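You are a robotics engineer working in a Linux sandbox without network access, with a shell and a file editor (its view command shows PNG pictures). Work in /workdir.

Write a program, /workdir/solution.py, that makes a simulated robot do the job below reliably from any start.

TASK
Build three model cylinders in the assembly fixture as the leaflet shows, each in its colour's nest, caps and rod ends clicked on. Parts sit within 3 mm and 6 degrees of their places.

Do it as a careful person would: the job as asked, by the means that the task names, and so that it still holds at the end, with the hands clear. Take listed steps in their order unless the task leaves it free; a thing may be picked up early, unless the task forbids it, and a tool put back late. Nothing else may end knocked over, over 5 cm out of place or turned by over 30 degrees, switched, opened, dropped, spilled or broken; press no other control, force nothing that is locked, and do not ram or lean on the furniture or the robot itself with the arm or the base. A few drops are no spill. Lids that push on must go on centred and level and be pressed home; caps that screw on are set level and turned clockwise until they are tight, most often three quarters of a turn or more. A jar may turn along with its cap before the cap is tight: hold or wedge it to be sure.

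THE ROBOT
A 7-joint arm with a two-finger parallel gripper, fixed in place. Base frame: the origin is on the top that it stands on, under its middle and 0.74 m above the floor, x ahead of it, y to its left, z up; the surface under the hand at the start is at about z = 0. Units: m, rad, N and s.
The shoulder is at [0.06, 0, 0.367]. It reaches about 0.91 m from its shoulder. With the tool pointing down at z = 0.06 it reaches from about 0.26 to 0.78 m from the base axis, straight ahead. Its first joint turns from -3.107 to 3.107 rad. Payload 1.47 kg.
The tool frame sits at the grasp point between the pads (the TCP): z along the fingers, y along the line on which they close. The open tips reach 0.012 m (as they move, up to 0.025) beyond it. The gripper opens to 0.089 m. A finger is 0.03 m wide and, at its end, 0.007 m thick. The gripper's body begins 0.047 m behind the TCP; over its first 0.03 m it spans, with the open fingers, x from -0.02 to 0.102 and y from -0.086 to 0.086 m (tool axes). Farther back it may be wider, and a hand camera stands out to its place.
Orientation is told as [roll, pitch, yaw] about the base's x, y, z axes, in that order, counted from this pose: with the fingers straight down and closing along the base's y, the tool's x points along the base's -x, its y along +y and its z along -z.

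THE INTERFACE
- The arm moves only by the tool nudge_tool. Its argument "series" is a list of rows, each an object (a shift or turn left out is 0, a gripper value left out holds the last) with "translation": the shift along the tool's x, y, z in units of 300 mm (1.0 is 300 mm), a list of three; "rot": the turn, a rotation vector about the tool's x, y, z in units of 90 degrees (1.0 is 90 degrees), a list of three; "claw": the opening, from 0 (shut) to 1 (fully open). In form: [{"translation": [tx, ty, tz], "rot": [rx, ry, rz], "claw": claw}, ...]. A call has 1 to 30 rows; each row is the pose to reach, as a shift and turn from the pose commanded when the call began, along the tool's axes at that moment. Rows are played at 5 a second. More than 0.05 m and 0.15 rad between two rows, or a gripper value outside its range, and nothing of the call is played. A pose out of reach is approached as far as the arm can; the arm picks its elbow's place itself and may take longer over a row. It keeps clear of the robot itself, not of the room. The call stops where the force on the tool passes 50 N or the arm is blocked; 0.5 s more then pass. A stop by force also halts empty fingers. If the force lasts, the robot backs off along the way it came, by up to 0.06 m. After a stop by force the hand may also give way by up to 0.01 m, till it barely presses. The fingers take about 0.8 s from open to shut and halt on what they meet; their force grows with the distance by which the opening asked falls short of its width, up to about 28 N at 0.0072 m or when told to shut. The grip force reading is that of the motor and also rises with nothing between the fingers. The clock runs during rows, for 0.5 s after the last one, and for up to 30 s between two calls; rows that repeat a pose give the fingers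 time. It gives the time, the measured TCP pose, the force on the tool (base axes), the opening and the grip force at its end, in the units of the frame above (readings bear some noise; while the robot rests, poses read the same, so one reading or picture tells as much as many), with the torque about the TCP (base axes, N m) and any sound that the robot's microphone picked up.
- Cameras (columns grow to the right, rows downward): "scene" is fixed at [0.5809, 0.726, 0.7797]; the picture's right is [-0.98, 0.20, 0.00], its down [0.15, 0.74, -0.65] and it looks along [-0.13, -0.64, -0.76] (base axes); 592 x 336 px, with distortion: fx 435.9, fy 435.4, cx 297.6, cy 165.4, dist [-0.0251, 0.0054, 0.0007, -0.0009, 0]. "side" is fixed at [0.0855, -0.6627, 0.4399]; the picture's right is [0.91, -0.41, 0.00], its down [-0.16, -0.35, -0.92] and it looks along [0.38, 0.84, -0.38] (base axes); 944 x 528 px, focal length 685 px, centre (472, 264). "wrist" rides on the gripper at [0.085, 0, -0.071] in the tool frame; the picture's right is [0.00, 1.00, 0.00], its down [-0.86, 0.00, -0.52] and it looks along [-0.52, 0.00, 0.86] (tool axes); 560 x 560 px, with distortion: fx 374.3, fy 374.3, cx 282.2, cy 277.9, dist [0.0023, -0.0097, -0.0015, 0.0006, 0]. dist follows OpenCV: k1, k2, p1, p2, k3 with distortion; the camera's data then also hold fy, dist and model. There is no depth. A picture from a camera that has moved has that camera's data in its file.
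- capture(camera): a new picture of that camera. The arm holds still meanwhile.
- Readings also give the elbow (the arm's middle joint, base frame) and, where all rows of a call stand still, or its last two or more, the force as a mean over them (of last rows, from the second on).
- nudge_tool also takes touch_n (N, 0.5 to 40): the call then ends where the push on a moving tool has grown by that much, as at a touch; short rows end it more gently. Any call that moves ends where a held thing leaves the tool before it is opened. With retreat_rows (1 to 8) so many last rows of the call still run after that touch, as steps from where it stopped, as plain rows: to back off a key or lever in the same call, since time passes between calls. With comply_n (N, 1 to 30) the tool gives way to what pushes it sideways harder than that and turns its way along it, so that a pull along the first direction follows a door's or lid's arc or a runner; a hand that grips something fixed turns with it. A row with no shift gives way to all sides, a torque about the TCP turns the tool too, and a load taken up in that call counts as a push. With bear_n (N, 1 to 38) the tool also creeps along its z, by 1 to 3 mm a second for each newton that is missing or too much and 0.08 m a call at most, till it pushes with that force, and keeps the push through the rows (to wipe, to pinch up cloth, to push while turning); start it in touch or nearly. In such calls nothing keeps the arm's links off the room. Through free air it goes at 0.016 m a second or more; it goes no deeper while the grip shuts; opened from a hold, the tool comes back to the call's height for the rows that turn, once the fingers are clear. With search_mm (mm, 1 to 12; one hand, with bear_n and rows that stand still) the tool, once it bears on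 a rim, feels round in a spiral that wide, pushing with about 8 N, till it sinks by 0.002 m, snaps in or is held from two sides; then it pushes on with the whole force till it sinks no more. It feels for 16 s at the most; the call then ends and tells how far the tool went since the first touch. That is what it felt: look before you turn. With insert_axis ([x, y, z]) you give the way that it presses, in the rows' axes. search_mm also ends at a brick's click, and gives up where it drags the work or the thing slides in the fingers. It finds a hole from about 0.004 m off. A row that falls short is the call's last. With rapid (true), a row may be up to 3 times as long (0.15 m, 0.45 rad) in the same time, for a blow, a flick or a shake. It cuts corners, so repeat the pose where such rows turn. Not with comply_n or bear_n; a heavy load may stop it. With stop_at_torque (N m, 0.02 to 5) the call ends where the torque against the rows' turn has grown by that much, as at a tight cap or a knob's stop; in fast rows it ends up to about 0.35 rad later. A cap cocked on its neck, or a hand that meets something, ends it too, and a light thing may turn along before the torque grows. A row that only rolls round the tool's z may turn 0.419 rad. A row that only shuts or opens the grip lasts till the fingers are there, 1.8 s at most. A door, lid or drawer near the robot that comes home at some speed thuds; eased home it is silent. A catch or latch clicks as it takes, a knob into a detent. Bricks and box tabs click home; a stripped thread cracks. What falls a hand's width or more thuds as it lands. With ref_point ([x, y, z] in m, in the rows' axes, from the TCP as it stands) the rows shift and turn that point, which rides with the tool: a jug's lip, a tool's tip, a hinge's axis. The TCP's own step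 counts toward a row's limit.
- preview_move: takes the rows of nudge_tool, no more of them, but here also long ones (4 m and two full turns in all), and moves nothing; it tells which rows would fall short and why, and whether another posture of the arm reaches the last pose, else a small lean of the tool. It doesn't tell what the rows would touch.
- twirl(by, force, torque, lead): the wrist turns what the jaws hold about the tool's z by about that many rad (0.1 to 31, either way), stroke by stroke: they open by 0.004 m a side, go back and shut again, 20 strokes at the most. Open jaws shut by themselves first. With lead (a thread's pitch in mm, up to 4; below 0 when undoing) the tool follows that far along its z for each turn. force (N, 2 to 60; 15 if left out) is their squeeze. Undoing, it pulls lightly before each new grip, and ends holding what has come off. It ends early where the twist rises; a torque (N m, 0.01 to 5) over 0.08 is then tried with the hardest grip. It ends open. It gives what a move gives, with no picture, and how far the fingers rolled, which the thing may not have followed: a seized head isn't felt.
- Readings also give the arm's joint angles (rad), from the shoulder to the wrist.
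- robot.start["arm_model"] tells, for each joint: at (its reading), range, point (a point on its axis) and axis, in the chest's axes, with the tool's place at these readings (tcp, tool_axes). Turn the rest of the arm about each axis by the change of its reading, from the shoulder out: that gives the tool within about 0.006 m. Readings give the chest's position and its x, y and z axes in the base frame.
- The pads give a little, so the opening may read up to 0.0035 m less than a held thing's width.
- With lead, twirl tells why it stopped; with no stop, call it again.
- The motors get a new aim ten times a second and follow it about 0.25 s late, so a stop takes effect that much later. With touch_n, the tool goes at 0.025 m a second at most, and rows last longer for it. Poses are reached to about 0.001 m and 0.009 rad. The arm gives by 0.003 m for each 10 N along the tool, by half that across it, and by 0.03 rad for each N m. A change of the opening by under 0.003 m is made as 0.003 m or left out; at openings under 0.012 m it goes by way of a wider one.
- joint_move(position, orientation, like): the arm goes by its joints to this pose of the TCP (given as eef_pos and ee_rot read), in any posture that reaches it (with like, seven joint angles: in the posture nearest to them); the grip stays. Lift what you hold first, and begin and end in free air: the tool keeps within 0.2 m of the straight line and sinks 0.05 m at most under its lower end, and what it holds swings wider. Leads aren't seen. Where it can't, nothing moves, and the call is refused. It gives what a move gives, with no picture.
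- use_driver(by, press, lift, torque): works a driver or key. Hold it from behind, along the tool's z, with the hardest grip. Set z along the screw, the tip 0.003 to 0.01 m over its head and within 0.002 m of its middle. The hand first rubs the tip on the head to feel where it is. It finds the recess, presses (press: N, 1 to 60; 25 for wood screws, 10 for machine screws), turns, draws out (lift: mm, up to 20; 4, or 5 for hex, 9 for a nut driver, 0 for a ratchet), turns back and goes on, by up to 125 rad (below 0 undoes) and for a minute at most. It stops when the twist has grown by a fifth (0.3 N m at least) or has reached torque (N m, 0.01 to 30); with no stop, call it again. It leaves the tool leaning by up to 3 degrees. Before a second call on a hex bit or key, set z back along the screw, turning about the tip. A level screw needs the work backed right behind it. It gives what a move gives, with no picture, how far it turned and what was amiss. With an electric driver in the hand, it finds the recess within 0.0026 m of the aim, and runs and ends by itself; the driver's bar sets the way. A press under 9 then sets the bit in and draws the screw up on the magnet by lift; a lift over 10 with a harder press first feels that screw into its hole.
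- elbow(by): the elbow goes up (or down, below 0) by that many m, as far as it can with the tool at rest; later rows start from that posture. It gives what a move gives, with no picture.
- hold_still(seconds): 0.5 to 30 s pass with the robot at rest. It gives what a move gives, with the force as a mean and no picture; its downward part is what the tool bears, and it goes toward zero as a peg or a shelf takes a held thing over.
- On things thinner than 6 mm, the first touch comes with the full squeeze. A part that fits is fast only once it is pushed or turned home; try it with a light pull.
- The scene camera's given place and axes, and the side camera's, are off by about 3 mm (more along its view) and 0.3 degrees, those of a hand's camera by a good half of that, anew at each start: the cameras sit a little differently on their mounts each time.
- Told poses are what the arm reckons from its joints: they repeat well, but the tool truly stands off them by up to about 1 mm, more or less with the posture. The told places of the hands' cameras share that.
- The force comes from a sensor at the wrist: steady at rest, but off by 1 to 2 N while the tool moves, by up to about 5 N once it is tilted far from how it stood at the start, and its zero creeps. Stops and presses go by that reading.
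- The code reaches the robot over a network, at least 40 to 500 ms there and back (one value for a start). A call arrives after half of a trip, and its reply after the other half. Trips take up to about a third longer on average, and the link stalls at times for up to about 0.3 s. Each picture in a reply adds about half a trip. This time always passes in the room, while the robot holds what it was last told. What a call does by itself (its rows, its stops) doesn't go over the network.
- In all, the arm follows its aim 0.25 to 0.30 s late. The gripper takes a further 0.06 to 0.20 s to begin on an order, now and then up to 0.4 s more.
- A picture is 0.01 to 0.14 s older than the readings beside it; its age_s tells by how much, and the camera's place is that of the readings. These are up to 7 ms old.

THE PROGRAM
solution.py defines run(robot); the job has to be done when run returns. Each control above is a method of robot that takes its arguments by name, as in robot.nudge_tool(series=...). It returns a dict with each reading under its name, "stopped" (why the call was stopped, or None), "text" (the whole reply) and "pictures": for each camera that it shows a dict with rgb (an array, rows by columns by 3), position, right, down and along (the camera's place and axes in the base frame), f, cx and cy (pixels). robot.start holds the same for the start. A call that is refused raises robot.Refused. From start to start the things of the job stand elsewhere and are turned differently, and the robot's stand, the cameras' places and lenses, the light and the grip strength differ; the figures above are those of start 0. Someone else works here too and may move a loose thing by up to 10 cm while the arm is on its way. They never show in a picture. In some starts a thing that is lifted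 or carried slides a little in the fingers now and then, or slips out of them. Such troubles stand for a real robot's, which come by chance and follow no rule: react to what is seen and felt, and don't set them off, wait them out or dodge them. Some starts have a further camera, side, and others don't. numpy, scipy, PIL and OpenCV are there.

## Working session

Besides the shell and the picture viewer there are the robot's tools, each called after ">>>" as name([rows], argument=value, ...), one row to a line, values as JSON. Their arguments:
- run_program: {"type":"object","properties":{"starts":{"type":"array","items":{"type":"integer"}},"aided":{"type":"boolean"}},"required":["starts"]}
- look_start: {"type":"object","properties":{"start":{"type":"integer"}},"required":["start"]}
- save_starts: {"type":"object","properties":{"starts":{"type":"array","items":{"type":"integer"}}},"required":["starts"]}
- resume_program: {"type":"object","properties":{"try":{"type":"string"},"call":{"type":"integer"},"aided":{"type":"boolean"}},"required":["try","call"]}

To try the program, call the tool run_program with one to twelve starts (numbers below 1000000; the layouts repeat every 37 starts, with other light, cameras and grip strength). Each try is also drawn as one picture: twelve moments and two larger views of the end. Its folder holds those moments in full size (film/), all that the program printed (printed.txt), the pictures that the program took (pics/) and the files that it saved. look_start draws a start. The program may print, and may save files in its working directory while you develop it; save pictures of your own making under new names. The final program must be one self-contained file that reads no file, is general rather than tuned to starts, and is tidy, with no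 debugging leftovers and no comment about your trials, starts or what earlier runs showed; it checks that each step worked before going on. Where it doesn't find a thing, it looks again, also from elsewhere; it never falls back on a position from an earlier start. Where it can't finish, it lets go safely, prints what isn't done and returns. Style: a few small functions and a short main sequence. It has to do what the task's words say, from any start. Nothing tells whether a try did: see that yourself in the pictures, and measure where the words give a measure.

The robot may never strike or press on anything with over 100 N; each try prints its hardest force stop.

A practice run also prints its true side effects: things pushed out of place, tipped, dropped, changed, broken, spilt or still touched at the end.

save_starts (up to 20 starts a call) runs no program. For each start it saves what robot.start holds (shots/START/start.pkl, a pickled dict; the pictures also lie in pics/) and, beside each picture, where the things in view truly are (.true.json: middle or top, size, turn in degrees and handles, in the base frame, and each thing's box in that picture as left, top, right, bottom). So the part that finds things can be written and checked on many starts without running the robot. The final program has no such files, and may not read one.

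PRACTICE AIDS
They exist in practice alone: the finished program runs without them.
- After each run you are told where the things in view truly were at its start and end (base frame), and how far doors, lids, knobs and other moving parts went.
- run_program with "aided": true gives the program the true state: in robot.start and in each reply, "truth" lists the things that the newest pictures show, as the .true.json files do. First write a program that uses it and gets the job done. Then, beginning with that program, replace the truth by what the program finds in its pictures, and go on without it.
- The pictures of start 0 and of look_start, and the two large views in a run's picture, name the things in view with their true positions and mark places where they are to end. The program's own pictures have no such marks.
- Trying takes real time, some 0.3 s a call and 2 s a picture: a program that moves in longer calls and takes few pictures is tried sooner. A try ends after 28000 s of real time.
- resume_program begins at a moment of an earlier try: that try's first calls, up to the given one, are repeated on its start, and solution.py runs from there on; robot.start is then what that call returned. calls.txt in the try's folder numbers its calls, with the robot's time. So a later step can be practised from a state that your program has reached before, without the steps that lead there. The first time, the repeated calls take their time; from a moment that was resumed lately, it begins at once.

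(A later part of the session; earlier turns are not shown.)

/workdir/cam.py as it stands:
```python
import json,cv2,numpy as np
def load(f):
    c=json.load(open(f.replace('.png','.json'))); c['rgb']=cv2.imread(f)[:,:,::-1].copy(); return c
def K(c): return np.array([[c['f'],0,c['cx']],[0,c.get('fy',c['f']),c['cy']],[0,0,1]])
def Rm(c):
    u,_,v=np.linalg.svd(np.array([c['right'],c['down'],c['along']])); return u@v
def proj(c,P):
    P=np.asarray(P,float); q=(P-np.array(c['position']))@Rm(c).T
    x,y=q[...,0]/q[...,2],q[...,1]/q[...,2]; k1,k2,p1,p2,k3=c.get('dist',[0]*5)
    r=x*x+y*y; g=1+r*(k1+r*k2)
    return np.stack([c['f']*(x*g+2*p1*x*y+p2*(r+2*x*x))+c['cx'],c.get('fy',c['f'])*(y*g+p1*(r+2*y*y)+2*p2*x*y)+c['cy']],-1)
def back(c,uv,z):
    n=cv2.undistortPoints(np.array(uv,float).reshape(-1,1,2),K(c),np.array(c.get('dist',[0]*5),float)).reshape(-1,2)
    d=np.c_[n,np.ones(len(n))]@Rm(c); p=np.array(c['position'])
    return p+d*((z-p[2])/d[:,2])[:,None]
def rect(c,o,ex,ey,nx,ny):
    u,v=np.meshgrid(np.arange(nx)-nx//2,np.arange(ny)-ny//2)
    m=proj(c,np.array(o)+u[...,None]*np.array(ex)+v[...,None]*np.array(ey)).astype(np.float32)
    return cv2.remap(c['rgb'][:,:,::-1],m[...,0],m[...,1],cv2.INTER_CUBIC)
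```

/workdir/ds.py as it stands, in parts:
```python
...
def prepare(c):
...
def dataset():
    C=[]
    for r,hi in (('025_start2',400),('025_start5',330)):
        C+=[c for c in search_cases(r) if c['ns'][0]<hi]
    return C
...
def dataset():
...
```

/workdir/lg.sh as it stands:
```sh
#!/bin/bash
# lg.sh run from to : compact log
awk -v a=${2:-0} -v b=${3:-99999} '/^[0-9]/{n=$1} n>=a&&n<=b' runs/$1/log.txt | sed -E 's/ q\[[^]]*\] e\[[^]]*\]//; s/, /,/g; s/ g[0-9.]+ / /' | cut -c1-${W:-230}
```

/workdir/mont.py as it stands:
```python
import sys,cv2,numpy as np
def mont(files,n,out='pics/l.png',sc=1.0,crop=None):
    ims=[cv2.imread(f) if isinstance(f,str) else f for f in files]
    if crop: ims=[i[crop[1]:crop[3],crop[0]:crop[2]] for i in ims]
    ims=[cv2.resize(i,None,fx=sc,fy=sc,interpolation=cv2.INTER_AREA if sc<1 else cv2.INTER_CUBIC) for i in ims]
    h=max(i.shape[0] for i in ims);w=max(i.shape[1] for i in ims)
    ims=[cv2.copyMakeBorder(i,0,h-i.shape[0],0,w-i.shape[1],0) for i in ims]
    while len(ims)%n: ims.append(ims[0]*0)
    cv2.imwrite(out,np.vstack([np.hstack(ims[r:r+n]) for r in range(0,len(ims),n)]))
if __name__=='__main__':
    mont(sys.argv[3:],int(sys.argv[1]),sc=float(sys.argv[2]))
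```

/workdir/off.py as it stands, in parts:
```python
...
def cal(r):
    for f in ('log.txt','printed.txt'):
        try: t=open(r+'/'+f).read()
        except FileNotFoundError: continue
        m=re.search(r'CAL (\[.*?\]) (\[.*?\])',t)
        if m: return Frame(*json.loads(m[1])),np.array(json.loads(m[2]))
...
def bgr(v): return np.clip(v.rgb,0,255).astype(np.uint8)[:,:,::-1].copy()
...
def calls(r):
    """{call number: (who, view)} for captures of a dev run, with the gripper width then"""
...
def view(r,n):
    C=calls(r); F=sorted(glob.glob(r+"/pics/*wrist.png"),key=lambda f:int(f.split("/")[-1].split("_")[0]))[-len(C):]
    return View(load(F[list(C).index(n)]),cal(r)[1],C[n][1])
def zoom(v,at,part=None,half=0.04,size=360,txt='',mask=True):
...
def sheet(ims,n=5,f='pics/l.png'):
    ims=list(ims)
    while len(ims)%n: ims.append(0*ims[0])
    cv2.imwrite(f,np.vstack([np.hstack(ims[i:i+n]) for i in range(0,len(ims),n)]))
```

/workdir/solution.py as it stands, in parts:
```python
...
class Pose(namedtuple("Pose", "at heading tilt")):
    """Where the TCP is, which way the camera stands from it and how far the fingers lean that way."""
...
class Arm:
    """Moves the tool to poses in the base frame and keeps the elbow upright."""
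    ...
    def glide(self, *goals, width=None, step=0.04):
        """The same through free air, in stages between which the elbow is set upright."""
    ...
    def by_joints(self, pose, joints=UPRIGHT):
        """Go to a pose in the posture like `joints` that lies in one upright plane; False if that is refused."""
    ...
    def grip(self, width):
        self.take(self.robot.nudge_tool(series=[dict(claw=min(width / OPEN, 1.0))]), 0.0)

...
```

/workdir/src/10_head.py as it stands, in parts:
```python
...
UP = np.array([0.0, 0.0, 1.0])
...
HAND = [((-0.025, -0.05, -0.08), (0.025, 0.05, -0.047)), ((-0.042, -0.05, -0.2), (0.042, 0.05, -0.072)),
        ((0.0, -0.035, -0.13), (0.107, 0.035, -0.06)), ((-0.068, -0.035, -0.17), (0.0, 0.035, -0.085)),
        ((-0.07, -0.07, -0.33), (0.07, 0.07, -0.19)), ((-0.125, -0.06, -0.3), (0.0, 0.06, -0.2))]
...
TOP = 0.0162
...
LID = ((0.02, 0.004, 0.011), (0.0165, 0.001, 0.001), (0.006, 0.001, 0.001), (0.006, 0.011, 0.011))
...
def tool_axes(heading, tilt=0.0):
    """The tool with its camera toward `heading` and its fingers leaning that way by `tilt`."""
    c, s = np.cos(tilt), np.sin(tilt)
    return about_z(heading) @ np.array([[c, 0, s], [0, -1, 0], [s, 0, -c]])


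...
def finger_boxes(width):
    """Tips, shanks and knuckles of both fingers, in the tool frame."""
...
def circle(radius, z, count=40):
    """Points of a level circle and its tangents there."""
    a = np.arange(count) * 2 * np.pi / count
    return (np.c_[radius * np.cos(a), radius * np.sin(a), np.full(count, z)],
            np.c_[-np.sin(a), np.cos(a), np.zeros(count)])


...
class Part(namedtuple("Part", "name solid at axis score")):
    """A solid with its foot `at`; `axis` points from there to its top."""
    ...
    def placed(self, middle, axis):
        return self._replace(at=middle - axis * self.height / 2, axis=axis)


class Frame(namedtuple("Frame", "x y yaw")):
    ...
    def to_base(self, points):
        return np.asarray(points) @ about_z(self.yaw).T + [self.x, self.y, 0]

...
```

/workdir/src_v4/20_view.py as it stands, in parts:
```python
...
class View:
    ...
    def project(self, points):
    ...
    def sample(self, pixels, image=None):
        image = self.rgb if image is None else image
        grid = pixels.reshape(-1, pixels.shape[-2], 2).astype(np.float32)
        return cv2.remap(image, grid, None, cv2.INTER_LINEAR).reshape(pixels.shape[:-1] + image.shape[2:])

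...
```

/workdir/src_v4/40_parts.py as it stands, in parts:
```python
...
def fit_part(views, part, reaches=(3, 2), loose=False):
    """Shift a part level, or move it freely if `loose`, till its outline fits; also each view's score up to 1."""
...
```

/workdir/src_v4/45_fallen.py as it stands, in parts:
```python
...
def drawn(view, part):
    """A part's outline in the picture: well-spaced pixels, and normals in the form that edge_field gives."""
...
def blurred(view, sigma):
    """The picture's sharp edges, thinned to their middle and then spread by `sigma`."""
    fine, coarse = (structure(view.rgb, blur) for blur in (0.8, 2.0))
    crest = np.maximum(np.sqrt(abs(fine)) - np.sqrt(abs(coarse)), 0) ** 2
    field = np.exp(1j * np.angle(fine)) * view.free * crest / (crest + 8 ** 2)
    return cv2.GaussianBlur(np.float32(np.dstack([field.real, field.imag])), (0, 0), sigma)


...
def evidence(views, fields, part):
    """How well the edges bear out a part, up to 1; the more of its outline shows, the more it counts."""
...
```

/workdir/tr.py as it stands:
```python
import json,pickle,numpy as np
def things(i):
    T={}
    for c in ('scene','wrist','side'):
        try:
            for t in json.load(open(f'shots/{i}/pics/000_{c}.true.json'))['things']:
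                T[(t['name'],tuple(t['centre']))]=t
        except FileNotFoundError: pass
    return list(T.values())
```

```bash
cd /workdir && python3 ev.py 033_start2 510 640 | cut -c1-220; echo; python3 ev.py 033_start4 556 720 | cut -c1-220; W=200 ./lg.sh 033_start4 594 614 | grep -v '^#T'
```

```text
   514 INJECT 0.029
   517 seated False 0.4552
   519 seated False 0.4929
   528 found [([0.4687,0.2544,0.0056],179,0.5)] true [([0.469,0.254,0.006],180)] next []
   528 None-1.0
   536 rest tilt 0.0
   553 found [([0.53,0.2773,0.0055],0,0.59)] true [([0.53,0.277,0.006],0)] next []
   553 (([0.4687,0.2544,0.0255]),(-1.97),0)-0.0215ODD[0.0152,-0.0166,-0.9997][-0.0,0.0,0.0199]3.12290.040.052
   557 (([0.4675,0.2547,0.0255]),(-1.98),0)-0.0215ODD[0.0152,-0.0166,-0.9997][-0.0,0.0,0.0199]3.12290.040.052
   561 rest tilt 1.05
   581 found [([0.4846,0.3822,0.0054],179,0.56)] true [([0.485,0.382,0.006],180)] next []
   581 (([0.4846,0.3821,0.0253]),(-1.61),0)-0.0211ODD[0.0163,-0.0197,-0.9997][-0.0001,-0.0,0.0199]3.1160.040.052
   586 (([0.4842,0.3825,0.0253]),(-1.61),0)-0.0211ODD[0.0163,-0.0197,-0.9997][-0.0001,-0.0,0.0199]3.1160.040.052
   590 rest tilt 1.05
   609 found [([0.4945,0.4099,0.0057],178,0.55)] true [([0.495,0.41,0.006],180)] next []
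   609 (([0.4946,0.4099,0.0256]),(-1.48),0)-0.021ODD[0.0215,-0.019,-0.9996][-0.0001,-0.0,0.0199]3.11280.040.052
   614 (([0.4944,0.4104,0.0256]),(-1.48),0)-0.021ODD[0.0215,-0.019,-0.9996][-0.0001,-0.0,0.0199]3.11280.040.052
   618 rest tilt 1.05
   636 found [([0.4965,0.4282,0.0056],178,0.56)] true [([0.497,0.428,0.006],180)] next []
   636 (([0.4966,0.4281,0.0255]),(-1.47),0)-0.021ODD[0.0204,-0.0169,-0.9996][-0.0001,-0.0,0.0199]3.11510.040.052

556 STEP 1 cap
   565 INJECT 0.032
   568 seated False 0.3905
   570 seated False 0.4231
   578 found [([0.4288,0.099,0.0063],180,0.56)] true [([0.429,0.098,0.006],180)] next []
   578 (([0.4289,0.099,0.0262]),(-0.3),0)-0.021ODD[0.0065,-0.0029,-1.0][-0.0,-0.0,0.0199]3.1350.040.052
   583 (([0.4289,0.0987,0.0262]),(-0.3),0)-0.021ODD[0.0065,-0.0029,-1.0][-0.0,-0.0,0.0199]3.1350.040.052
   596 found [([0.429,0.0988,0.0055],0,0.56)] true [([0.429,0.098,0.006],180)] next [(179, 0.56)]
   613 found [([0.4291,0.0987,0.0055],0,0.56)] true [([0.429,0.098,0.006],180)] next []
   630 found [([0.429,0.0989,0.0055],0,0.56)] true [([0.429,0.098,0.006],180)] next []
   648 found [([0.4301,0.1103,0.0064],179,0.56)] true [([0.431,0.11,0.006],180)] next []
   648 (([0.4301,0.1102,0.0263]),(-1.69),0)-0.0214ODD[0.0112,-0.0119,-0.9999][-0.0,0.0,0.0199]3.1280.040.052
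   653 (([0.4301,0.1105,0.0263]),(-1.7),0)-0.0214ODD[0.0112,-0.0119,-0.9999][-0.0,0.0,0.0199]3.1280.040.052
   657 rest tilt 1.05
   675 found [([0.5616,0.08,0.0064],179,0.55)] true [([0.562,0.08,0.006],180)] next []
   675 (([0.5571,0.0797,0.0287]),(-0.11),-0.3)-0.0204ODD[0.0164,-0.0098,-0.9998][0.0109,-0.0,0.02]2.82570.040.052
   680 (([0.5573,0.0798,0.0287]),(-0.11),-0.3)-0.0204ODD[0.0164,-0.0098,-0.9998][0.0109,-0.0,0.02]2.82570.040.052
   684 rest tilt 1.05
   701 found [([0.5169,0.0471,0.0055],0,0.6)] true [([0.517,0.047,0.006],0)] next []
719 STEP 2 cap
594 t1236.8 nudge move<travel<look_round  p[0.4346,0.1154,0.1296] r[0.0,0.0,-1.932] F[0.5,0.2,0.0] w0.0888 
595 t1239.5 nudge move<travel<look_round  p[0.412,0.1244,0.1205] r[0.002,0.0,-0.979] F[0.5,0.3,0.4] w0.0888 
596 capture #144 look<look_round<sightings {'camera': 'wrist'} taken
## SEARCH cap [0.4288,0.099,0.0]
## located [([0.429,0.0988,0.0055],0,0.56),([0.429,0.0989,0.0064],179,0.56),([0.429,0.0989,0.0064],179,0.55),([0.429,0.0989,0.0064],179,0.55)]
## sighting [0.429,0.0988,0.0055] [0.0,0.0,1.0] 0.5558
## plan cap [0.429,0.0988,0.0] 0.5558 (array([0.429 ,0.0988,0.0289]),np.float64(-0.26),0) 0.0049
597 t1249.4 nudge move<travel<look_closely  p[0.4289,0.0984,0.1042] r[0.0,0.0,-2.14] F[0.5,0.1,0.2] w0.052 
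598 capture #145 look<look_closely<pick {'camera': 'wrist'} taken
599 t1252.4 nudge move<look_closely<pick  p[0.429,0.0987,0.1039] r[-0.002,0.0,-3.14] F[0.5,-0.1,0.4] w0.052 
600 capture #146 look<look_closely<pick {'camera': 'wrist'} taken
## refit [0.43,0.0992,0.0] 0.7205
## plan cap [0.43,0.0992,0.0] 0.6747 (array([0.43  ,0.0992,0.0289]),np.float64(-0.26),0) 0.0049
601 t1257.8 nudge move<pick<bring {'touch_n': 6} p[0.4302,0.0999,0.0304] r[-0.004,0.0,-3.138] F[0.2,0.0,0.8] w0.052 ['stopped in row 18: the force on the tool changed by as much as was asked; the comm
602 t1258.7 nudge grip<let_go<pick  p[0.4302,0.0999,0.0304] r[-0.002,0.0,-3.138] F[0.4,0.3,0.4] w0.052 
603 t1260.6 nudge move<let_go<pick  p[0.4299,0.0995,0.0906] r[-0.002,0.0,-3.138] F[0.2,0.0,0.0] w0.052 
604 t1261.9 nudge move<rise<let_go  p[0.4302,0.0992,0.11] r[0.003,-0.003,-3.14] F[0.3,-0.1,0.0] w0.052 
605 t1264.4 nudge move<travel<look_round  p[0.4284,0.0842,0.1298] r[0.002,0.0,2.321] F[0.3,0.2,0.0] w0.0888 
606 t1266.9 nudge move<travel<look_round  p[0.4264,0.0694,0.1197] r[0.004,0.0,1.506] F[0.4,-0.1,0.5] w0.0888 
607 capture #147 look<look_round<sightings {'camera': 'wrist'} taken
608 t1269.9 nudge move<travel<look_round  p[0.4423,0.0873,0.1301] r[0.0,0.002,2.456] F[0.3,0.1,0.3] w0.0888 
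609 t1272.6 nudge move<travel<look_round  p[0.4583,0.1065,0.1203] r[0.0,0.0,-2.88] F[0.2,0.3,0.3] w0.0888 
610 capture #148 look<look_round<sightings {'camera': 'wrist'} taken
611 t1275.6 nudge move<travel<look_round  p[0.4353,0.115,0.1299] r[0.003,0.003,-1.928] F[0.3,-0.1,0.5] w0.0888 
612 t1278.3 nudge move<travel<look_round  p[0.4122,0.1242,0.1207] r[0.004,-0.004,-0.979] F[0.1,0.1,0.6] w0.0888 
613 capture #149 look<look_round<sightings {'camera': 'wrist'} taken
## SEARCH cap [0.429,0.0988,0.0]
## located [([0.4291,0.0987,0.0055],0,0.56),([0.4291,0.0987,0.0055],0,0.56),([0.4291,0.0987,0.0055],0,0.56),([0.4291,0.0987,0.0055],0,0.56)]
## sighting [0.4291,0.0987,0.0055] [0.0,0.0,1.0] 0.5585
## plan cap [0.4291,0.0987,0.0] 0.5585 (array([0.4291,0.0987,0.0289]),np.float64(-0.26),0) 0.0049
614 t1288.3 nudge move<travel<look_closely  p[0.4292,0.0989,0.104] r[-0.001,-0.003,-2.142] F[0.0,-0.1,0.7] w0.052 
```

```bash
cd /workdir && W=330 ./lg.sh 033_start4 583 586 | grep -v '^#T'; grep -A1 "^599 " runs/033_start4/log.txt | tail -1 | cut -c1-700; python3 - <<'E'
from off import *
r='runs/033_start4'
ims=[zoom(view(r,n),[0.429,0.098,0.005],half=h,size=400,mask=False) for n,h in ((590,.04),(593,.04),(596,.04),(600,0.09))]
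ims+=[zoom(view(r,n),[0.517,0.047,0.005],half=h,size=400,mask=False) for n,h in [(k,.04) for k in calls(r) if 690<k<=701]]
sheet(ims,4)
E
```

```text
583 capture #141 look<look_closely<pick {'camera': 'wrist'} taken
## refit [0.4289,0.0988,0.0118] 0.7316
## plan cap [0.4289,0.0988,0.0118] 0.5642 (array([0.4289,0.0987,0.0262]),np.float64(-0.3),0) -0.021 ODD [0.0065,-0.0029,-1.0] [-0.0,-0.0,0.0199] 3.135 0.04 0.052
584 t1219.2 nudge move<pick<bring {'touch_n': 6} p[0.4291,0.0996,0.0306] r[0.0,0.0,3.103] F[0.4,-0.1,0.1] w0.052 ['stopped in row 18: the force on the tool changed by as much as was asked; the commanded pose now lies on the r']
585 t1220.2 nudge grip<let_go<pick  p[0.429,0.0996,0.0306] r[0.002,0.0,3.103] F[0.5,0.0,0.4] w0.052 
586 t1222.0 nudge move<let_go<pick  p[0.4289,0.0997,0.0906] r[0.002,0.0,3.103] F[0.4,0.2,0.0] w0.052 
#T [["red housing", [0.525, 0.177, 0.022], 0], ["large piston", [0.375, 0.177, 0.037], 0], ["short spring", [0.45, 0.178, 0.025], 0], ["black housing", [0.45, 0.178, 0.022], 0], ["small piston", [0.45, 0.178, 0.037], 0], ["short spring", [0.376, 0.177, 0.025], 180], ["silver housing", [0.375, 0.177, 0.022], 0], ["large piston", [0.524, 0.177, 0.037], 0], ["short spring", [0.525, 0.179, 0.025], 180], ["blue cap", [0.429, 0.098, 0.006], 180], ["rod end", [0.37, 0.293, 0.009], 0], ["blue cap", [0.464, 0.319, 0.006], 0], ["rod end", [0.458, 0.378, 0.009], 0], ["blue cap", [0.525, 0.177, 0.038], 0], ["rod end", [0.166, 0.174, 0.009], 0], ["leaflet", [0.45, -0.136, 0.133], 0]]
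```

View /workdir/pics/l.png

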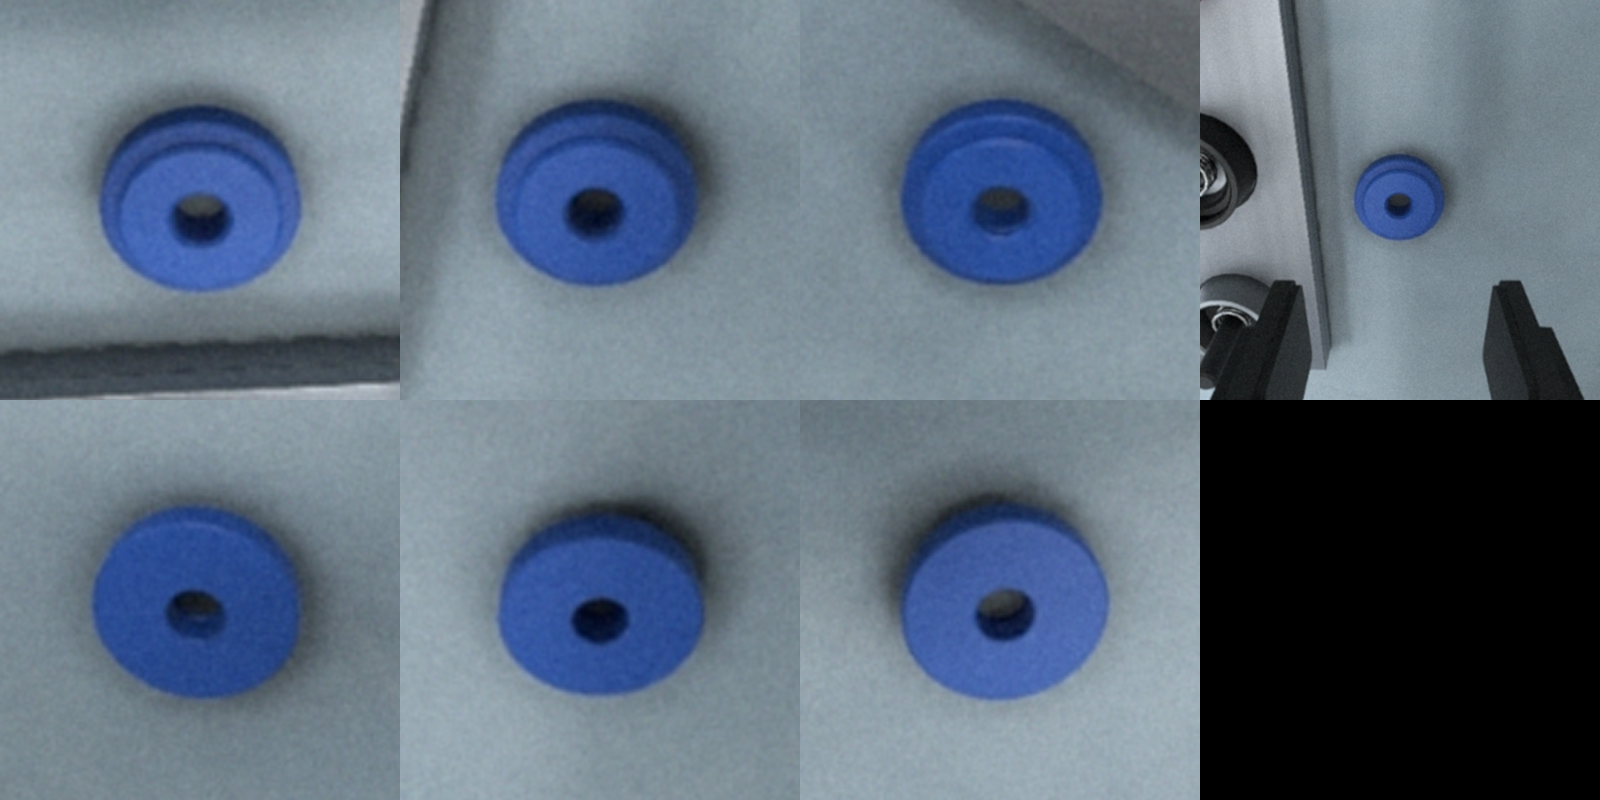

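```bash
cd /workdir && cat cam.py | head -30; cat src/[0-9]*.py dev.py > solution.py && cat >> solution.py <<'E'
def _run(robot):
    arm = Arm(robot)
    arm.by_joints(Pose(np.array([0.47, 0.0, 0.37]), 0.0, 0.0))
    at = np.array([0.215, -0.38, 0.25])
    arm.glide(Pose(np.array([0.3, -0.3, 0.37]), -0.9, 0.0), Pose(at, np.arctan2(0.84, 0.38), 0.0))
    print(arm.pose)
    for w in (0.0888, 0.052, 0.03, 0.022, 0.0):
        arm.grip(w); r = robot.capture(camera="side"); print(arm.width, arm.reply["eef_pos"], arm.reply["ee_rot"])
E
```

```text
import json,cv2,numpy as np
def load(f):
    c=json.load(open(f.replace('.png','.json'))); c['rgb']=cv2.imread(f)[:,:,::-1].copy(); return c
def K(c): return np.array([[c['f'],0,c['cx']],[0,c.get('fy',c['f']),c['cy']],[0,0,1]])
def Rm(c):
    u,_,v=np.linalg.svd(np.array([c['right'],c['down'],c['along']])); return u@v
def proj(c,P):
    P=np.asarray(P,float); q=(P-np.array(c['position']))@Rm(c).T
    x,y=q[...,0]/q[...,2],q[...,1]/q[...,2]; k1,k2,p1,p2,k3=c.get('dist',[0]*5)
    r=x*x+y*y; g=1+r*(k1+r*k2)
    return np.stack([c['f']*(x*g+2*p1*x*y+p2*(r+2*x*x))+c['cx'],c.get('fy',c['f'])*(y*g+p1*(r+2*y*y)+2*p2*x*y)+c['cy']],-1)
def back(c,uv,z):
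    n=cv2.undistortPoints(np.array(uv,float).reshape(-1,1,2),K(c),np.array(c.get('dist',[0]*5),float)).reshape(-1,2)
    d=np.c_[n,np.ones(len(n))]@Rm(c); p=np.array(c['position'])
    return p+d*((z-p[2])/d[:,2])[:,None]
def rect(c,o,ex,ey,nx,ny):
    u,v=np.meshgrid(np.arange(nx)-nx//2,np.arange(ny)-ny//2)
    m=proj(c,np.array(o)+u[...,None]*np.array(ex)+v[...,None]*np.array(ey)).astype(np.float32)
    return cv2.remap(c['rgb'][:,:,::-1],m[...,0],m[...,1],cv2.INTER_CUBIC)
```

>>> run_program(starts=[0], aided=true)

```text
start 0: the program ran to its end; ended at 21 s after 15 calls; force stops 0; side effects: none; picture: runs/034_start0/film.png
truly, at the start (base frame, m): red housing middle [0.704, 0.234, 0.013], turned -140.0 degrees; large piston middle [0.358, 0.404, 0.024], turned -178.0 degrees; short spring middle [0.233, -0.001, 0.006], turned -58.0 degrees; black housing middle [0.528, 0.289, 0.013], turned -172.0 degrees; small piston middle [0.41, 0.202, 0.024], turned 101.0 degrees; short spring middle [0.755, 0.185, 0.006], turned -48.0 degrees; silver housing middle [0.57, 0.09, 0.013], turned -150.0 degrees; large piston middle [0.613, 0.243, 0.024], turned 103.0 degrees; short spring middle [0.353, 0.224, 0.006], turned -114.0 degrees; blue cap middle [0.505, 0.017, 0.006], turned -101.0 degrees; rod end middle [0.155, -0.121, 0.009], turned -47.0 degrees; blue cap middle [0.346, -0.039, 0.006], turned 166.0 degrees; rod end middle [0.448, -0.071, 0.009], turned 144.0 degrees; blue cap middle [0.388, -0.137, 0.006], turned -88.0 degrees; rod end middle [0.296, 0.081, 0.009], turned 173.0 degrees
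truly, at the end (base frame, m): red housing middle [0.704, 0.234, 0.013], turned -140.0 degrees; large piston middle [0.358, 0.404, 0.024], turned -178.0 degrees; short spring middle [0.233, -0.001, 0.006], turned -58.0 degrees; black housing middle [0.528, 0.289, 0.013], turned -172.0 degrees; small piston middle [0.41, 0.202, 0.024], turned 101.0 degrees; short spring middle [0.755, 0.185, 0.006], turned -48.0 degrees; silver housing middle [0.57, 0.09, 0.013], turned -150.0 degrees; large piston middle [0.613, 0.243, 0.024], turned 103.0 degrees; short spring middle [0.353, 0.224, 0.006], turned -114.0 degrees; blue cap middle [0.505, 0.017, 0.006], turned -101.0 degrees; rod end middle [0.155, -0.121, 0.009], turned -47.0 degrees; blue cap middle [0.346, -0.039, 0.006], turned 166.0 degrees; rod end middle [0.448, -0.071, 0.009], turned 144.0 degrees; blue cap middle [0.388, -0.137, 0.006], turned -88.0 degrees; rod end middle [0.296, 0.081, 0.009], turned 173.0 degrees; pressure gauge middle [0.065, -0.263, 0.026], turned -135.0 degrees
Pose(at=array([ 0.21484, -0.38008,  0.2502 ]), heading=np.float64(1.1454189209518981), tilt=np.float64(0.0012006596453035434))
0.0888 [0.2147, -0.3801, 0.2507] [-0.004, 0.003, -1.999]
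0.052 [0.2146, -0.3801, 0.2506] [-0.004, 0.003, -1.999]
0.0301 [0.2146, -0.3801, 0.2505] [-0.004, 0.003, -1.999]
0.0221 [0.2146, -0.3801, 0.2505] [-0.004, 0.003, -1.999]
0.0 [0.2146, -0.3801, 0.2504] [-0.004, 0.003, -1.999]
```

```bash
cd /workdir && ls runs/034_start0/pics/ | grep side.png; cat > t43.py <<'E'
from off import *
from cam import rect
F=sorted(glob.glob('runs/034_start0/pics/*side.png'))[-5:]
at=np.array([0.2146,-0.3801,0.2505]); A=tool_axes(np.pi-1.999)
ims=[]
for f,w in zip(F,(0.0888,0.052,0.03,0.022,0.0)):
    c=load(f); k=0.0004
    x=float(sys.argv[1]) if len(sys.argv)>1 else -0.015
    im=rect(c,at+A@[x,0,-0.035],A[:,1]*k,A[:,2]*k,500,360)
    im=(255*(im/255)**0.6).astype(np.uint8)
    for a,b in finger_boxes(w)+HAND[:2]:
        cv2.rectangle(im,(int(250+a[1]/k),int(180+(a[2]+0.035)/k)),(int(250+b[1]/k),int(180+(b[2]+0.035)/k)),(0,255,0),1)
    ims.append(im)
sheet(ims,3)
E
sed -i '1a import sys' t43.py; python3 t43.py
```

```text
000_side.png
009_side.png
011_side.png
013_side.png
016_side.png
018_side.png
```

View /workdir/pics/l.png

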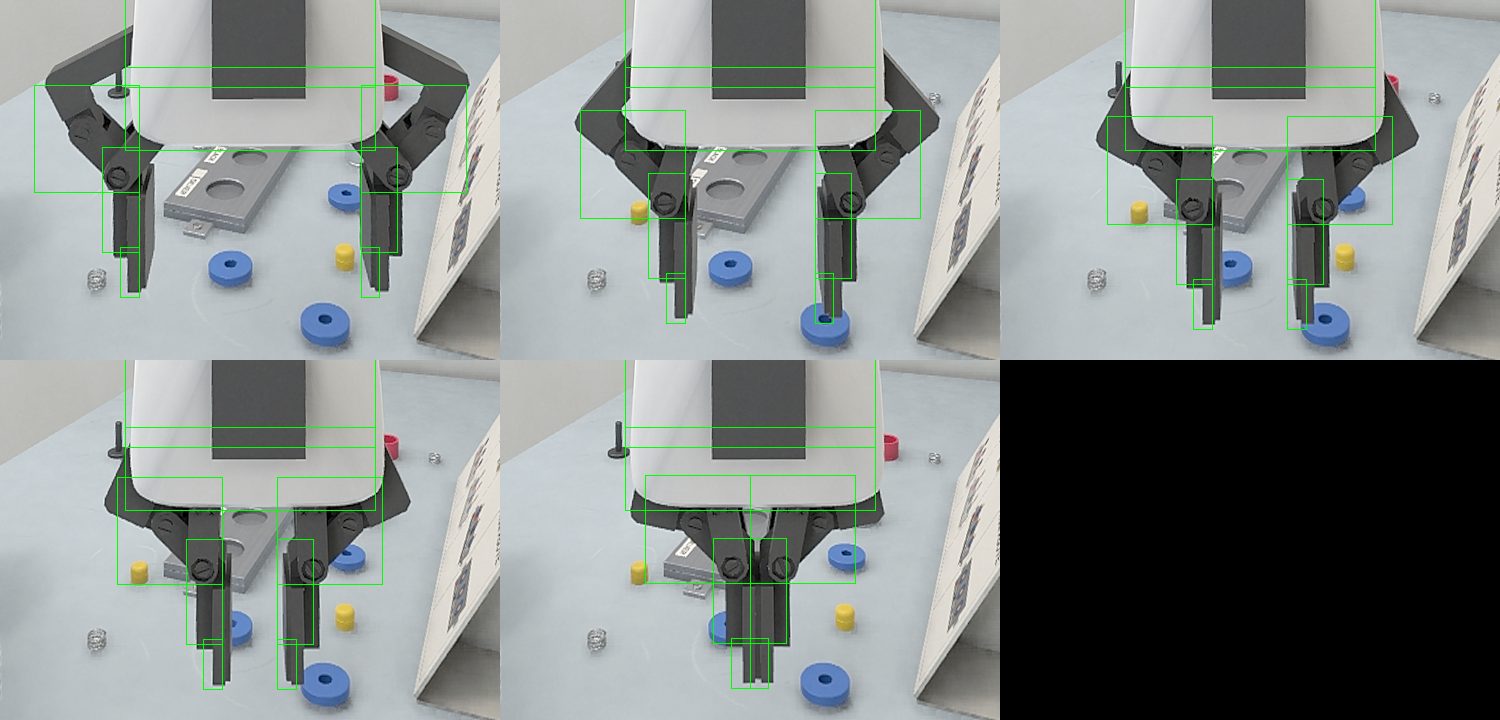

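```bash
cd /workdir && python3 - <<'E'
from off import *
r='runs/033_start4'; fr,_=cal(r); ims=[]
for n,at in ((600,[0.429,0.135,0.008]),(607,[0.429,0.135,0.008]),(613,[0.429,0.135,0.008])):
    v=view(r,n); im=bgr(v); k=6; u=v.project(np.array(at)); 
    im=cv2.warpAffine(im,np.array([[1/k,0,u[0]-42],[0,1/k,u[1]-42]]),(500,500),flags=cv2.INTER_CUBIC|cv2.WARP_INVERSE_MAP)
    im=(255*(im/255)**0.7).astype(np.uint8)
    for y,z,c in ((0.039,TOP,(0,255,0)),(0.039,0,(0,255,255)),(0.045,0.008,(0,0,255)),(0.045,0,(255,0,255))):
        for p in (v.project(fr.to_base([[x,y,z] for x in np.arange(-0.02,0.06,0.006)]))-u+42)*k: cv2.circle(im,tuple(np.rint(p).astype(int).tolist()),2,c,-1)
    ims.append(im)
im=cv2.imread('runs/034_start0/pics/000_side.png'); c=load('runs/034_start0/pics/000_side.png')
from cam import proj
u=proj(c,[0.44,0.125,0.01]).astype(int); ims.append(cv2.resize(im[u[1]-90:u[1]+90,u[0]-90:u[0]+90],(500,500),interpolation=cv2.INTER_CUBIC))
sheet(ims,4)
E
```

```text
(no output)
```

View /workdir/pics/l.png

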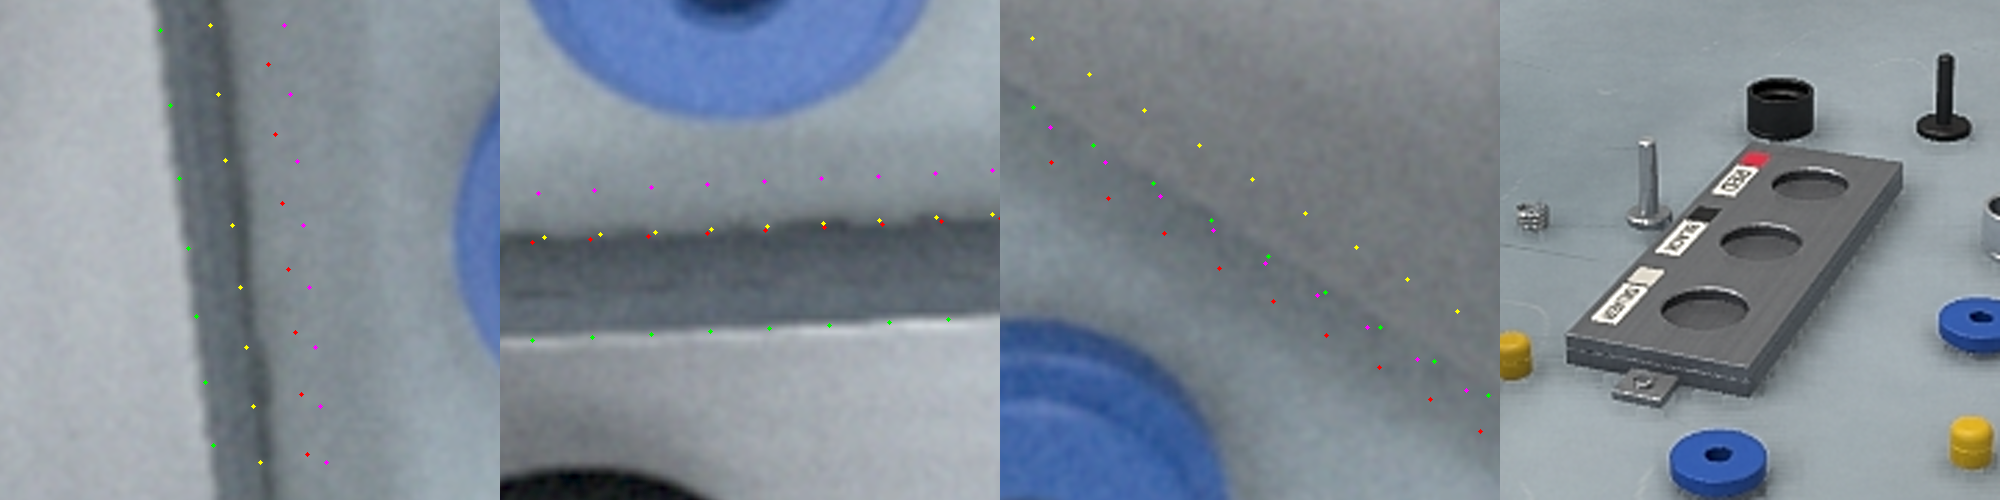

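```bash
cd /workdir && cat ts.sh cs.py t28.py ds.py | cut -c1-220
```

```text
export OMP_NUM_THREADS=1; python3 t23.py 0 $@ > /tmp/a0.txt & python3 t23.py 1 $@ > /tmp/a1.txt; wait; cat /tmp/a0.txt /tmp/a1.txt | sort -n
"""compact summary of ts.sh output on stdin"""
import sys,re,collections
D=collections.defaultdict(lambda:([],[],[]))
for l in sys.stdin:
    m=re.match(r' ?(\d+) \d+ \d+ ([a-z ]+?) +(\[.*\]) OK (\S+) near (\S+) FP (\S+) ?(\S*) ?(BAD)?',l)
    if not m: print(l.strip()); continue
    d=D[m[2].split()[-1] if 'housing' in m[2] else m[2]]
    if m[3]!='[]': d[0].append(f"{m[1]}:{m[4][1:]}"+(f"~{m[5][1:]}" if float(m[5])>float(m[4])-0.02 and float(m[5]) else '')+('!' if 'BAD' in l else '')); d[2].append(m[7])
    d[1].append((float(m[6]),int(m[1])))
for k,d in D.items(): print(k,' '.join(d[0]),'| FP',' '.join('%d:%.2f'%x[::-1] for x in sorted(d[1])[::-1][:5]),*(['\n   ']+d[2] if len(sys.argv)>1 else []))
from el import *
from off import wrap,bearing,span,flat,Rotation,tool_axes
for n,c,who,p,rot,q,e in rows('runs/'+sys.argv[1]):
    A=Rotation.from_euler('xyz',rot).as_matrix()@tool_axes(np.pi); h=np.arctan2(A[0,1],-A[1,1]); t=np.arctan2(A[2,0],-A[2,2]); b=bearing(p); e=e-[.06,0,0]
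    print(n,c,'span %.3f b %.2f z %.3f turn %.2f tilt %.2f | out %.3f side %.3f'%(span(p),b,p[2],wrap(h-b),t,e@flat(b),e@flat(b+np.pi/2)),q[[2,4,5,6]].round(2))
"""labelled search cases from aided runs"""
from t18 import *
NM={'spring':'short spring','cap':'blue cap'}; BK={v:k for k,v in NM.items()}
def search_cases(r):
    L=open('runs/'+r+'/log.txt').read().split('\n'); out=[]; built=[]; cur=None; T={}
    for i,l in enumerate(L):
        m=re.match(r'## STEP (\d) (.*)',l)
        if m:
            if cur: built.append(cur)
            cur=(int(m[1]),m[2])
        m=re.match(r'## SEARCH ([a-z ]+) (\[.*\])',l)
        if m:
            ns=[];T=[]
            for x in L[i+1:] if r<'026' else L[:i][::-1]:
                if x.startswith('## located') and r<'026' or len(ns)==3 and r>'026': break
                if re.match(r'\d+ capture',x): ns.append(int(x.split()[0]))
                if x.startswith('#T'): T=json.loads(x[3:])+T
            ns.sort()
            U=[]
            for t in T:
                if not any(t[0]==u[0] and np.linalg.norm(np.subtract(t[1],u[1]))<0.008 for u in U): U.append(t)
            if len(ns)==3: out.append(dict(run=r,name=m[1],spot=np.array(json.loads(m[2])),ns=ns,T=U,built=list(built)))
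    return out
def prepare(c):
    r='runs/'+c['run']; B=bench_of(r); start=[p for p in B.parts]
    B.built=[[Part.upright(nm,at_height(B.nests[i],KINDS[nm].seat)) for j,nm in c['built'] if j==i] for i in range(3)]
    here=lambda p:any(BK.get(t[0],t[0])==p.name and np.linalg.norm(p.middle-t[1])<0.006 for t in c['T'])
    B.parts=[p for p in start if here(p)]
    known=B.parts+sum(B.built,[])
    tr=[(np.array(t[1]),t[2]) for t in c['T'] if BK.get(t[0],t[0])==c['name'] and not any(p.name==c['name'] and np.linalg.norm(p.middle-t[1])<0.004 and t[2]<15 for p in known)]
    tr=[t for t in tr if abs(t[0]-c['spot'])[:2].max()<0.105]
    V=[view(r,n) for n in c['ns']]
    for v in V: B.mask_known(v,KINDS[c['name']].hue=='grey')
    return V,tr,B
def dataset():
    C=[]
    for r,hi in (('025_start2',400),('025_start5',330)):
        C+=[c for c in search_cases(r) if c['ns'][0]<hi]
    return C
_dataset=dataset
def dataset():
    C=_dataset()
    for r in ('020_start10','021_start3','022_start1'):
        B=bench_of('runs/'+r)
        for name,here,ns,T in cases('runs/'+r):
            if not T: continue
            built=[(i,BK.get(t[0],t[0])) for t in T for i in range(3) if BK.get(t[0],t[0]) in KINDS and t[2]<5 and np.linalg.norm(Part.upright(BK.get(t[0],t[0]),at_height(B.nests[i],KINDS[BK.get(t[0],t[0])].seat)).middle
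            C.append(dict(run=r,name=name,spot=at_height(here,0),ns=ns[:1]+ns[2:],T=T,built=built))
    for r in sorted(glob.glob('runs/02[6-9]*')+glob.glob('runs/0[3-9]*')):
        if os.path.exists(r+'/log.txt') and '#T' in open(r+'/log.txt').read(): C+=search_cases(r[5:])
    return C
```

```bash
cd /workdir && cat > t44.py <<'E'
"""cap: upright against inverted"""
from ds import *
import off
C=[c for c in dataset() if c['name']=='cap']
print(len(C))
seen=set()
for c in C:
    V,tr,B=prepare(c)
    if not tr: continue
    at,tilt=tr[0]
    if 20<tilt<160: continue
    key=(c['run'],tilt,tuple(at.round(2)))
    if key in seen: continue
    seen.add(key)
    F=[blurred(v,0.7) for v in V]; o=''
    for s in (1,-1):
        p=Part('cap',LID,at,UP,0).placed(at,s*UP); p,_=fit_part(V,p,(5,4,3,3,2,2),True)
        a=np.concatenate([(v.sample(px,f)@[1,1j]*n.conj()).real for v,f in zip(V,F) for px,n in [drawn(v,p)]])
        o+=' | ev %.3f n %d sum %.0f lr %.0f'%(evidence(V,F,p),len(a),a.sum(),(a-.2).sum())
    print(c['run'],c['ns'][0],at[2],tilt,o)
E
OMP_NUM_THREADS=1 timeout 550 python3 t44.py
```

```text
53
020_start10 62 0.019 12  | ev 0.562 n 346 sum 259 lr 190 | ev 0.323 n 503 sum 216 lr 115
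020_start10 96 0.006 0  | ev 0.617 n 344 sum 295 lr 226 | ev 0.370 n 496 sum 252 lr 153
027_start13 599 0.006 180  | ev 0.508 n 346 sum 242 lr 173 | ev 0.523 n 501 sum 353 lr 253
027_start13 625 0.006 0  | ev 0.585 n 346 sum 280 lr 211 | ev 0.362 n 509 sum 252 lr 150
027_start13 663 0.006 0  | ev 0.579 n 354 sum 282 lr 211 | ev 0.363 n 516 sum 255 lr 152
027_start13 724 0.006 0  | ev 0.527 n 353 sum 249 lr 179 | ev 0.315 n 503 sum 214 lr 113
027_start9 852 0.006 0  | ev 0.571 n 349 sum 270 lr 201 | ev 0.306 n 503 sum 209 lr 108
027_start9 899 0.022 0  | ev 0.570 n 364 sum 282 lr 210 | ev 0.350 n 515 sum 246 lr 143
027_start9 919 0.006 0  | ev 0.590 n 353 sum 287 lr 216 | ev 0.372 n 521 sum 263 lr 159
027_start9 982 0.006 0  | ev 0.583 n 347 sum 280 lr 210 | ev 0.370 n 513 sum 258 lr 156
030_start15 257 0.006 0  | ev 0.595 n 354 sum 290 lr 219 | ev 0.367 n 516 sum 258 lr 154
030_start7 296 0.006 0  | ev 0.601 n 358 sum 295 lr 223 | ev 0.382 n 516 sum 268 lr 165
031_start18 206 0.006 0  | ev 0.588 n 347 sum 280 lr 211 | ev 0.383 n 492 sum 257 lr 159
032_start45 237 0.037 0  | ev 0.538 n 360 sum 264 lr 192 | ev 0.339 n 516 sum 239 lr 136
032_start56 238 0.037 0  | ev 0.535 n 369 sum 267 lr 193 | ev 0.375 n 517 sum 263 lr 160
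033_start11 679 0.006 0  | ev 0.575 n 351 sum 278 lr 208 | ev 0.361 n 520 sum 255 lr 151
033_start11 768 0.006 0  | ev 0.583 n 352 sum 283 lr 212 | ev 0.363 n 514 sum 255 lr 152
033_start11 809 0.006 0  | ev 0.586 n 354 sum 285 lr 214 | ev 0.369 n 520 sum 261 lr 157
033_start2 521 0.006 180  | ev 0.441 n 312 sum 182 lr 119 | ev 0.493 n 466 sum 295 lr 202
033_start2 546 0.006 0  | ev 0.588 n 348 sum 283 lr 213 | ev 0.360 n 514 sum 253 lr 150
033_start2 602 0.006 180  | ev 0.543 n 351 sum 262 lr 192 | ev 0.549 n 523 sum 383 lr 278
033_start2 629 0.006 180  | ev 0.543 n 353 sum 263 lr 193 | ev 0.558 n 523 sum 389 lr 284
033_start2 657 0.006 180  | ev 0.541 n 351 sum 261 lr 191 | ev 0.558 n 513 sum 383 lr 281
033_start2 711 0.006 180  | ev 0.534 n 351 sum 258 lr 187 | ev 0.550 n 519 sum 381 lr 277
033_start2 794 0.006 180  | ev 0.544 n 345 sum 260 lr 191 | ev 0.562 n 519 sum 390 lr 286
033_start2 821 0.006 180  | ev 0.539 n 352 sum 261 lr 190 | ev 0.550 n 520 sum 382 lr 278
033_start2 848 0.006 180  | ev 0.538 n 352 sum 260 lr 190 | ev 0.544 n 516 sum 376 lr 273
033_start4 530 0.006 0  | ev 0.590 n 357 sum 289 lr 218 | ev 0.377 n 514 sum 263 lr 160
033_start4 572 0.006 180  | ev 0.533 n 338 sum 250 lr 183 | ev 0.562 n 486 sum 370 lr 273
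033_start4 642 0.006 180  | ev 0.553 n 355 sum 269 lr 198 | ev 0.561 n 517 sum 387 lr 284
033_start4 668 0.006 180  | ev 0.551 n 349 sum 265 lr 195 | ev 0.556 n 523 sum 387 lr 283
033_start4 695 0.006 0  | ev 0.591 n 351 sum 286 lr 216 | ev 0.379 n 512 sum 264 lr 162
033_start4 760 0.006 0  | ev 0.591 n 350 sum 286 lr 216 | ev 0.376 n 524 sum 267 lr 162
033_start5 686 0.006 0  | ev 0.539 n 333 sum 235 lr 169 | ev 0.336 n 511 sum 219 lr 117
033_start5 778 0.006 0  | ev 0.589 n 348 sum 283 lr 214 | ev 0.367 n 510 sum 256 lr 154
033_start5 820 0.006 0  | ev 0.590 n 352 sum 286 lr 216 | ev 0.365 n 510 sum 254 lr 152
```

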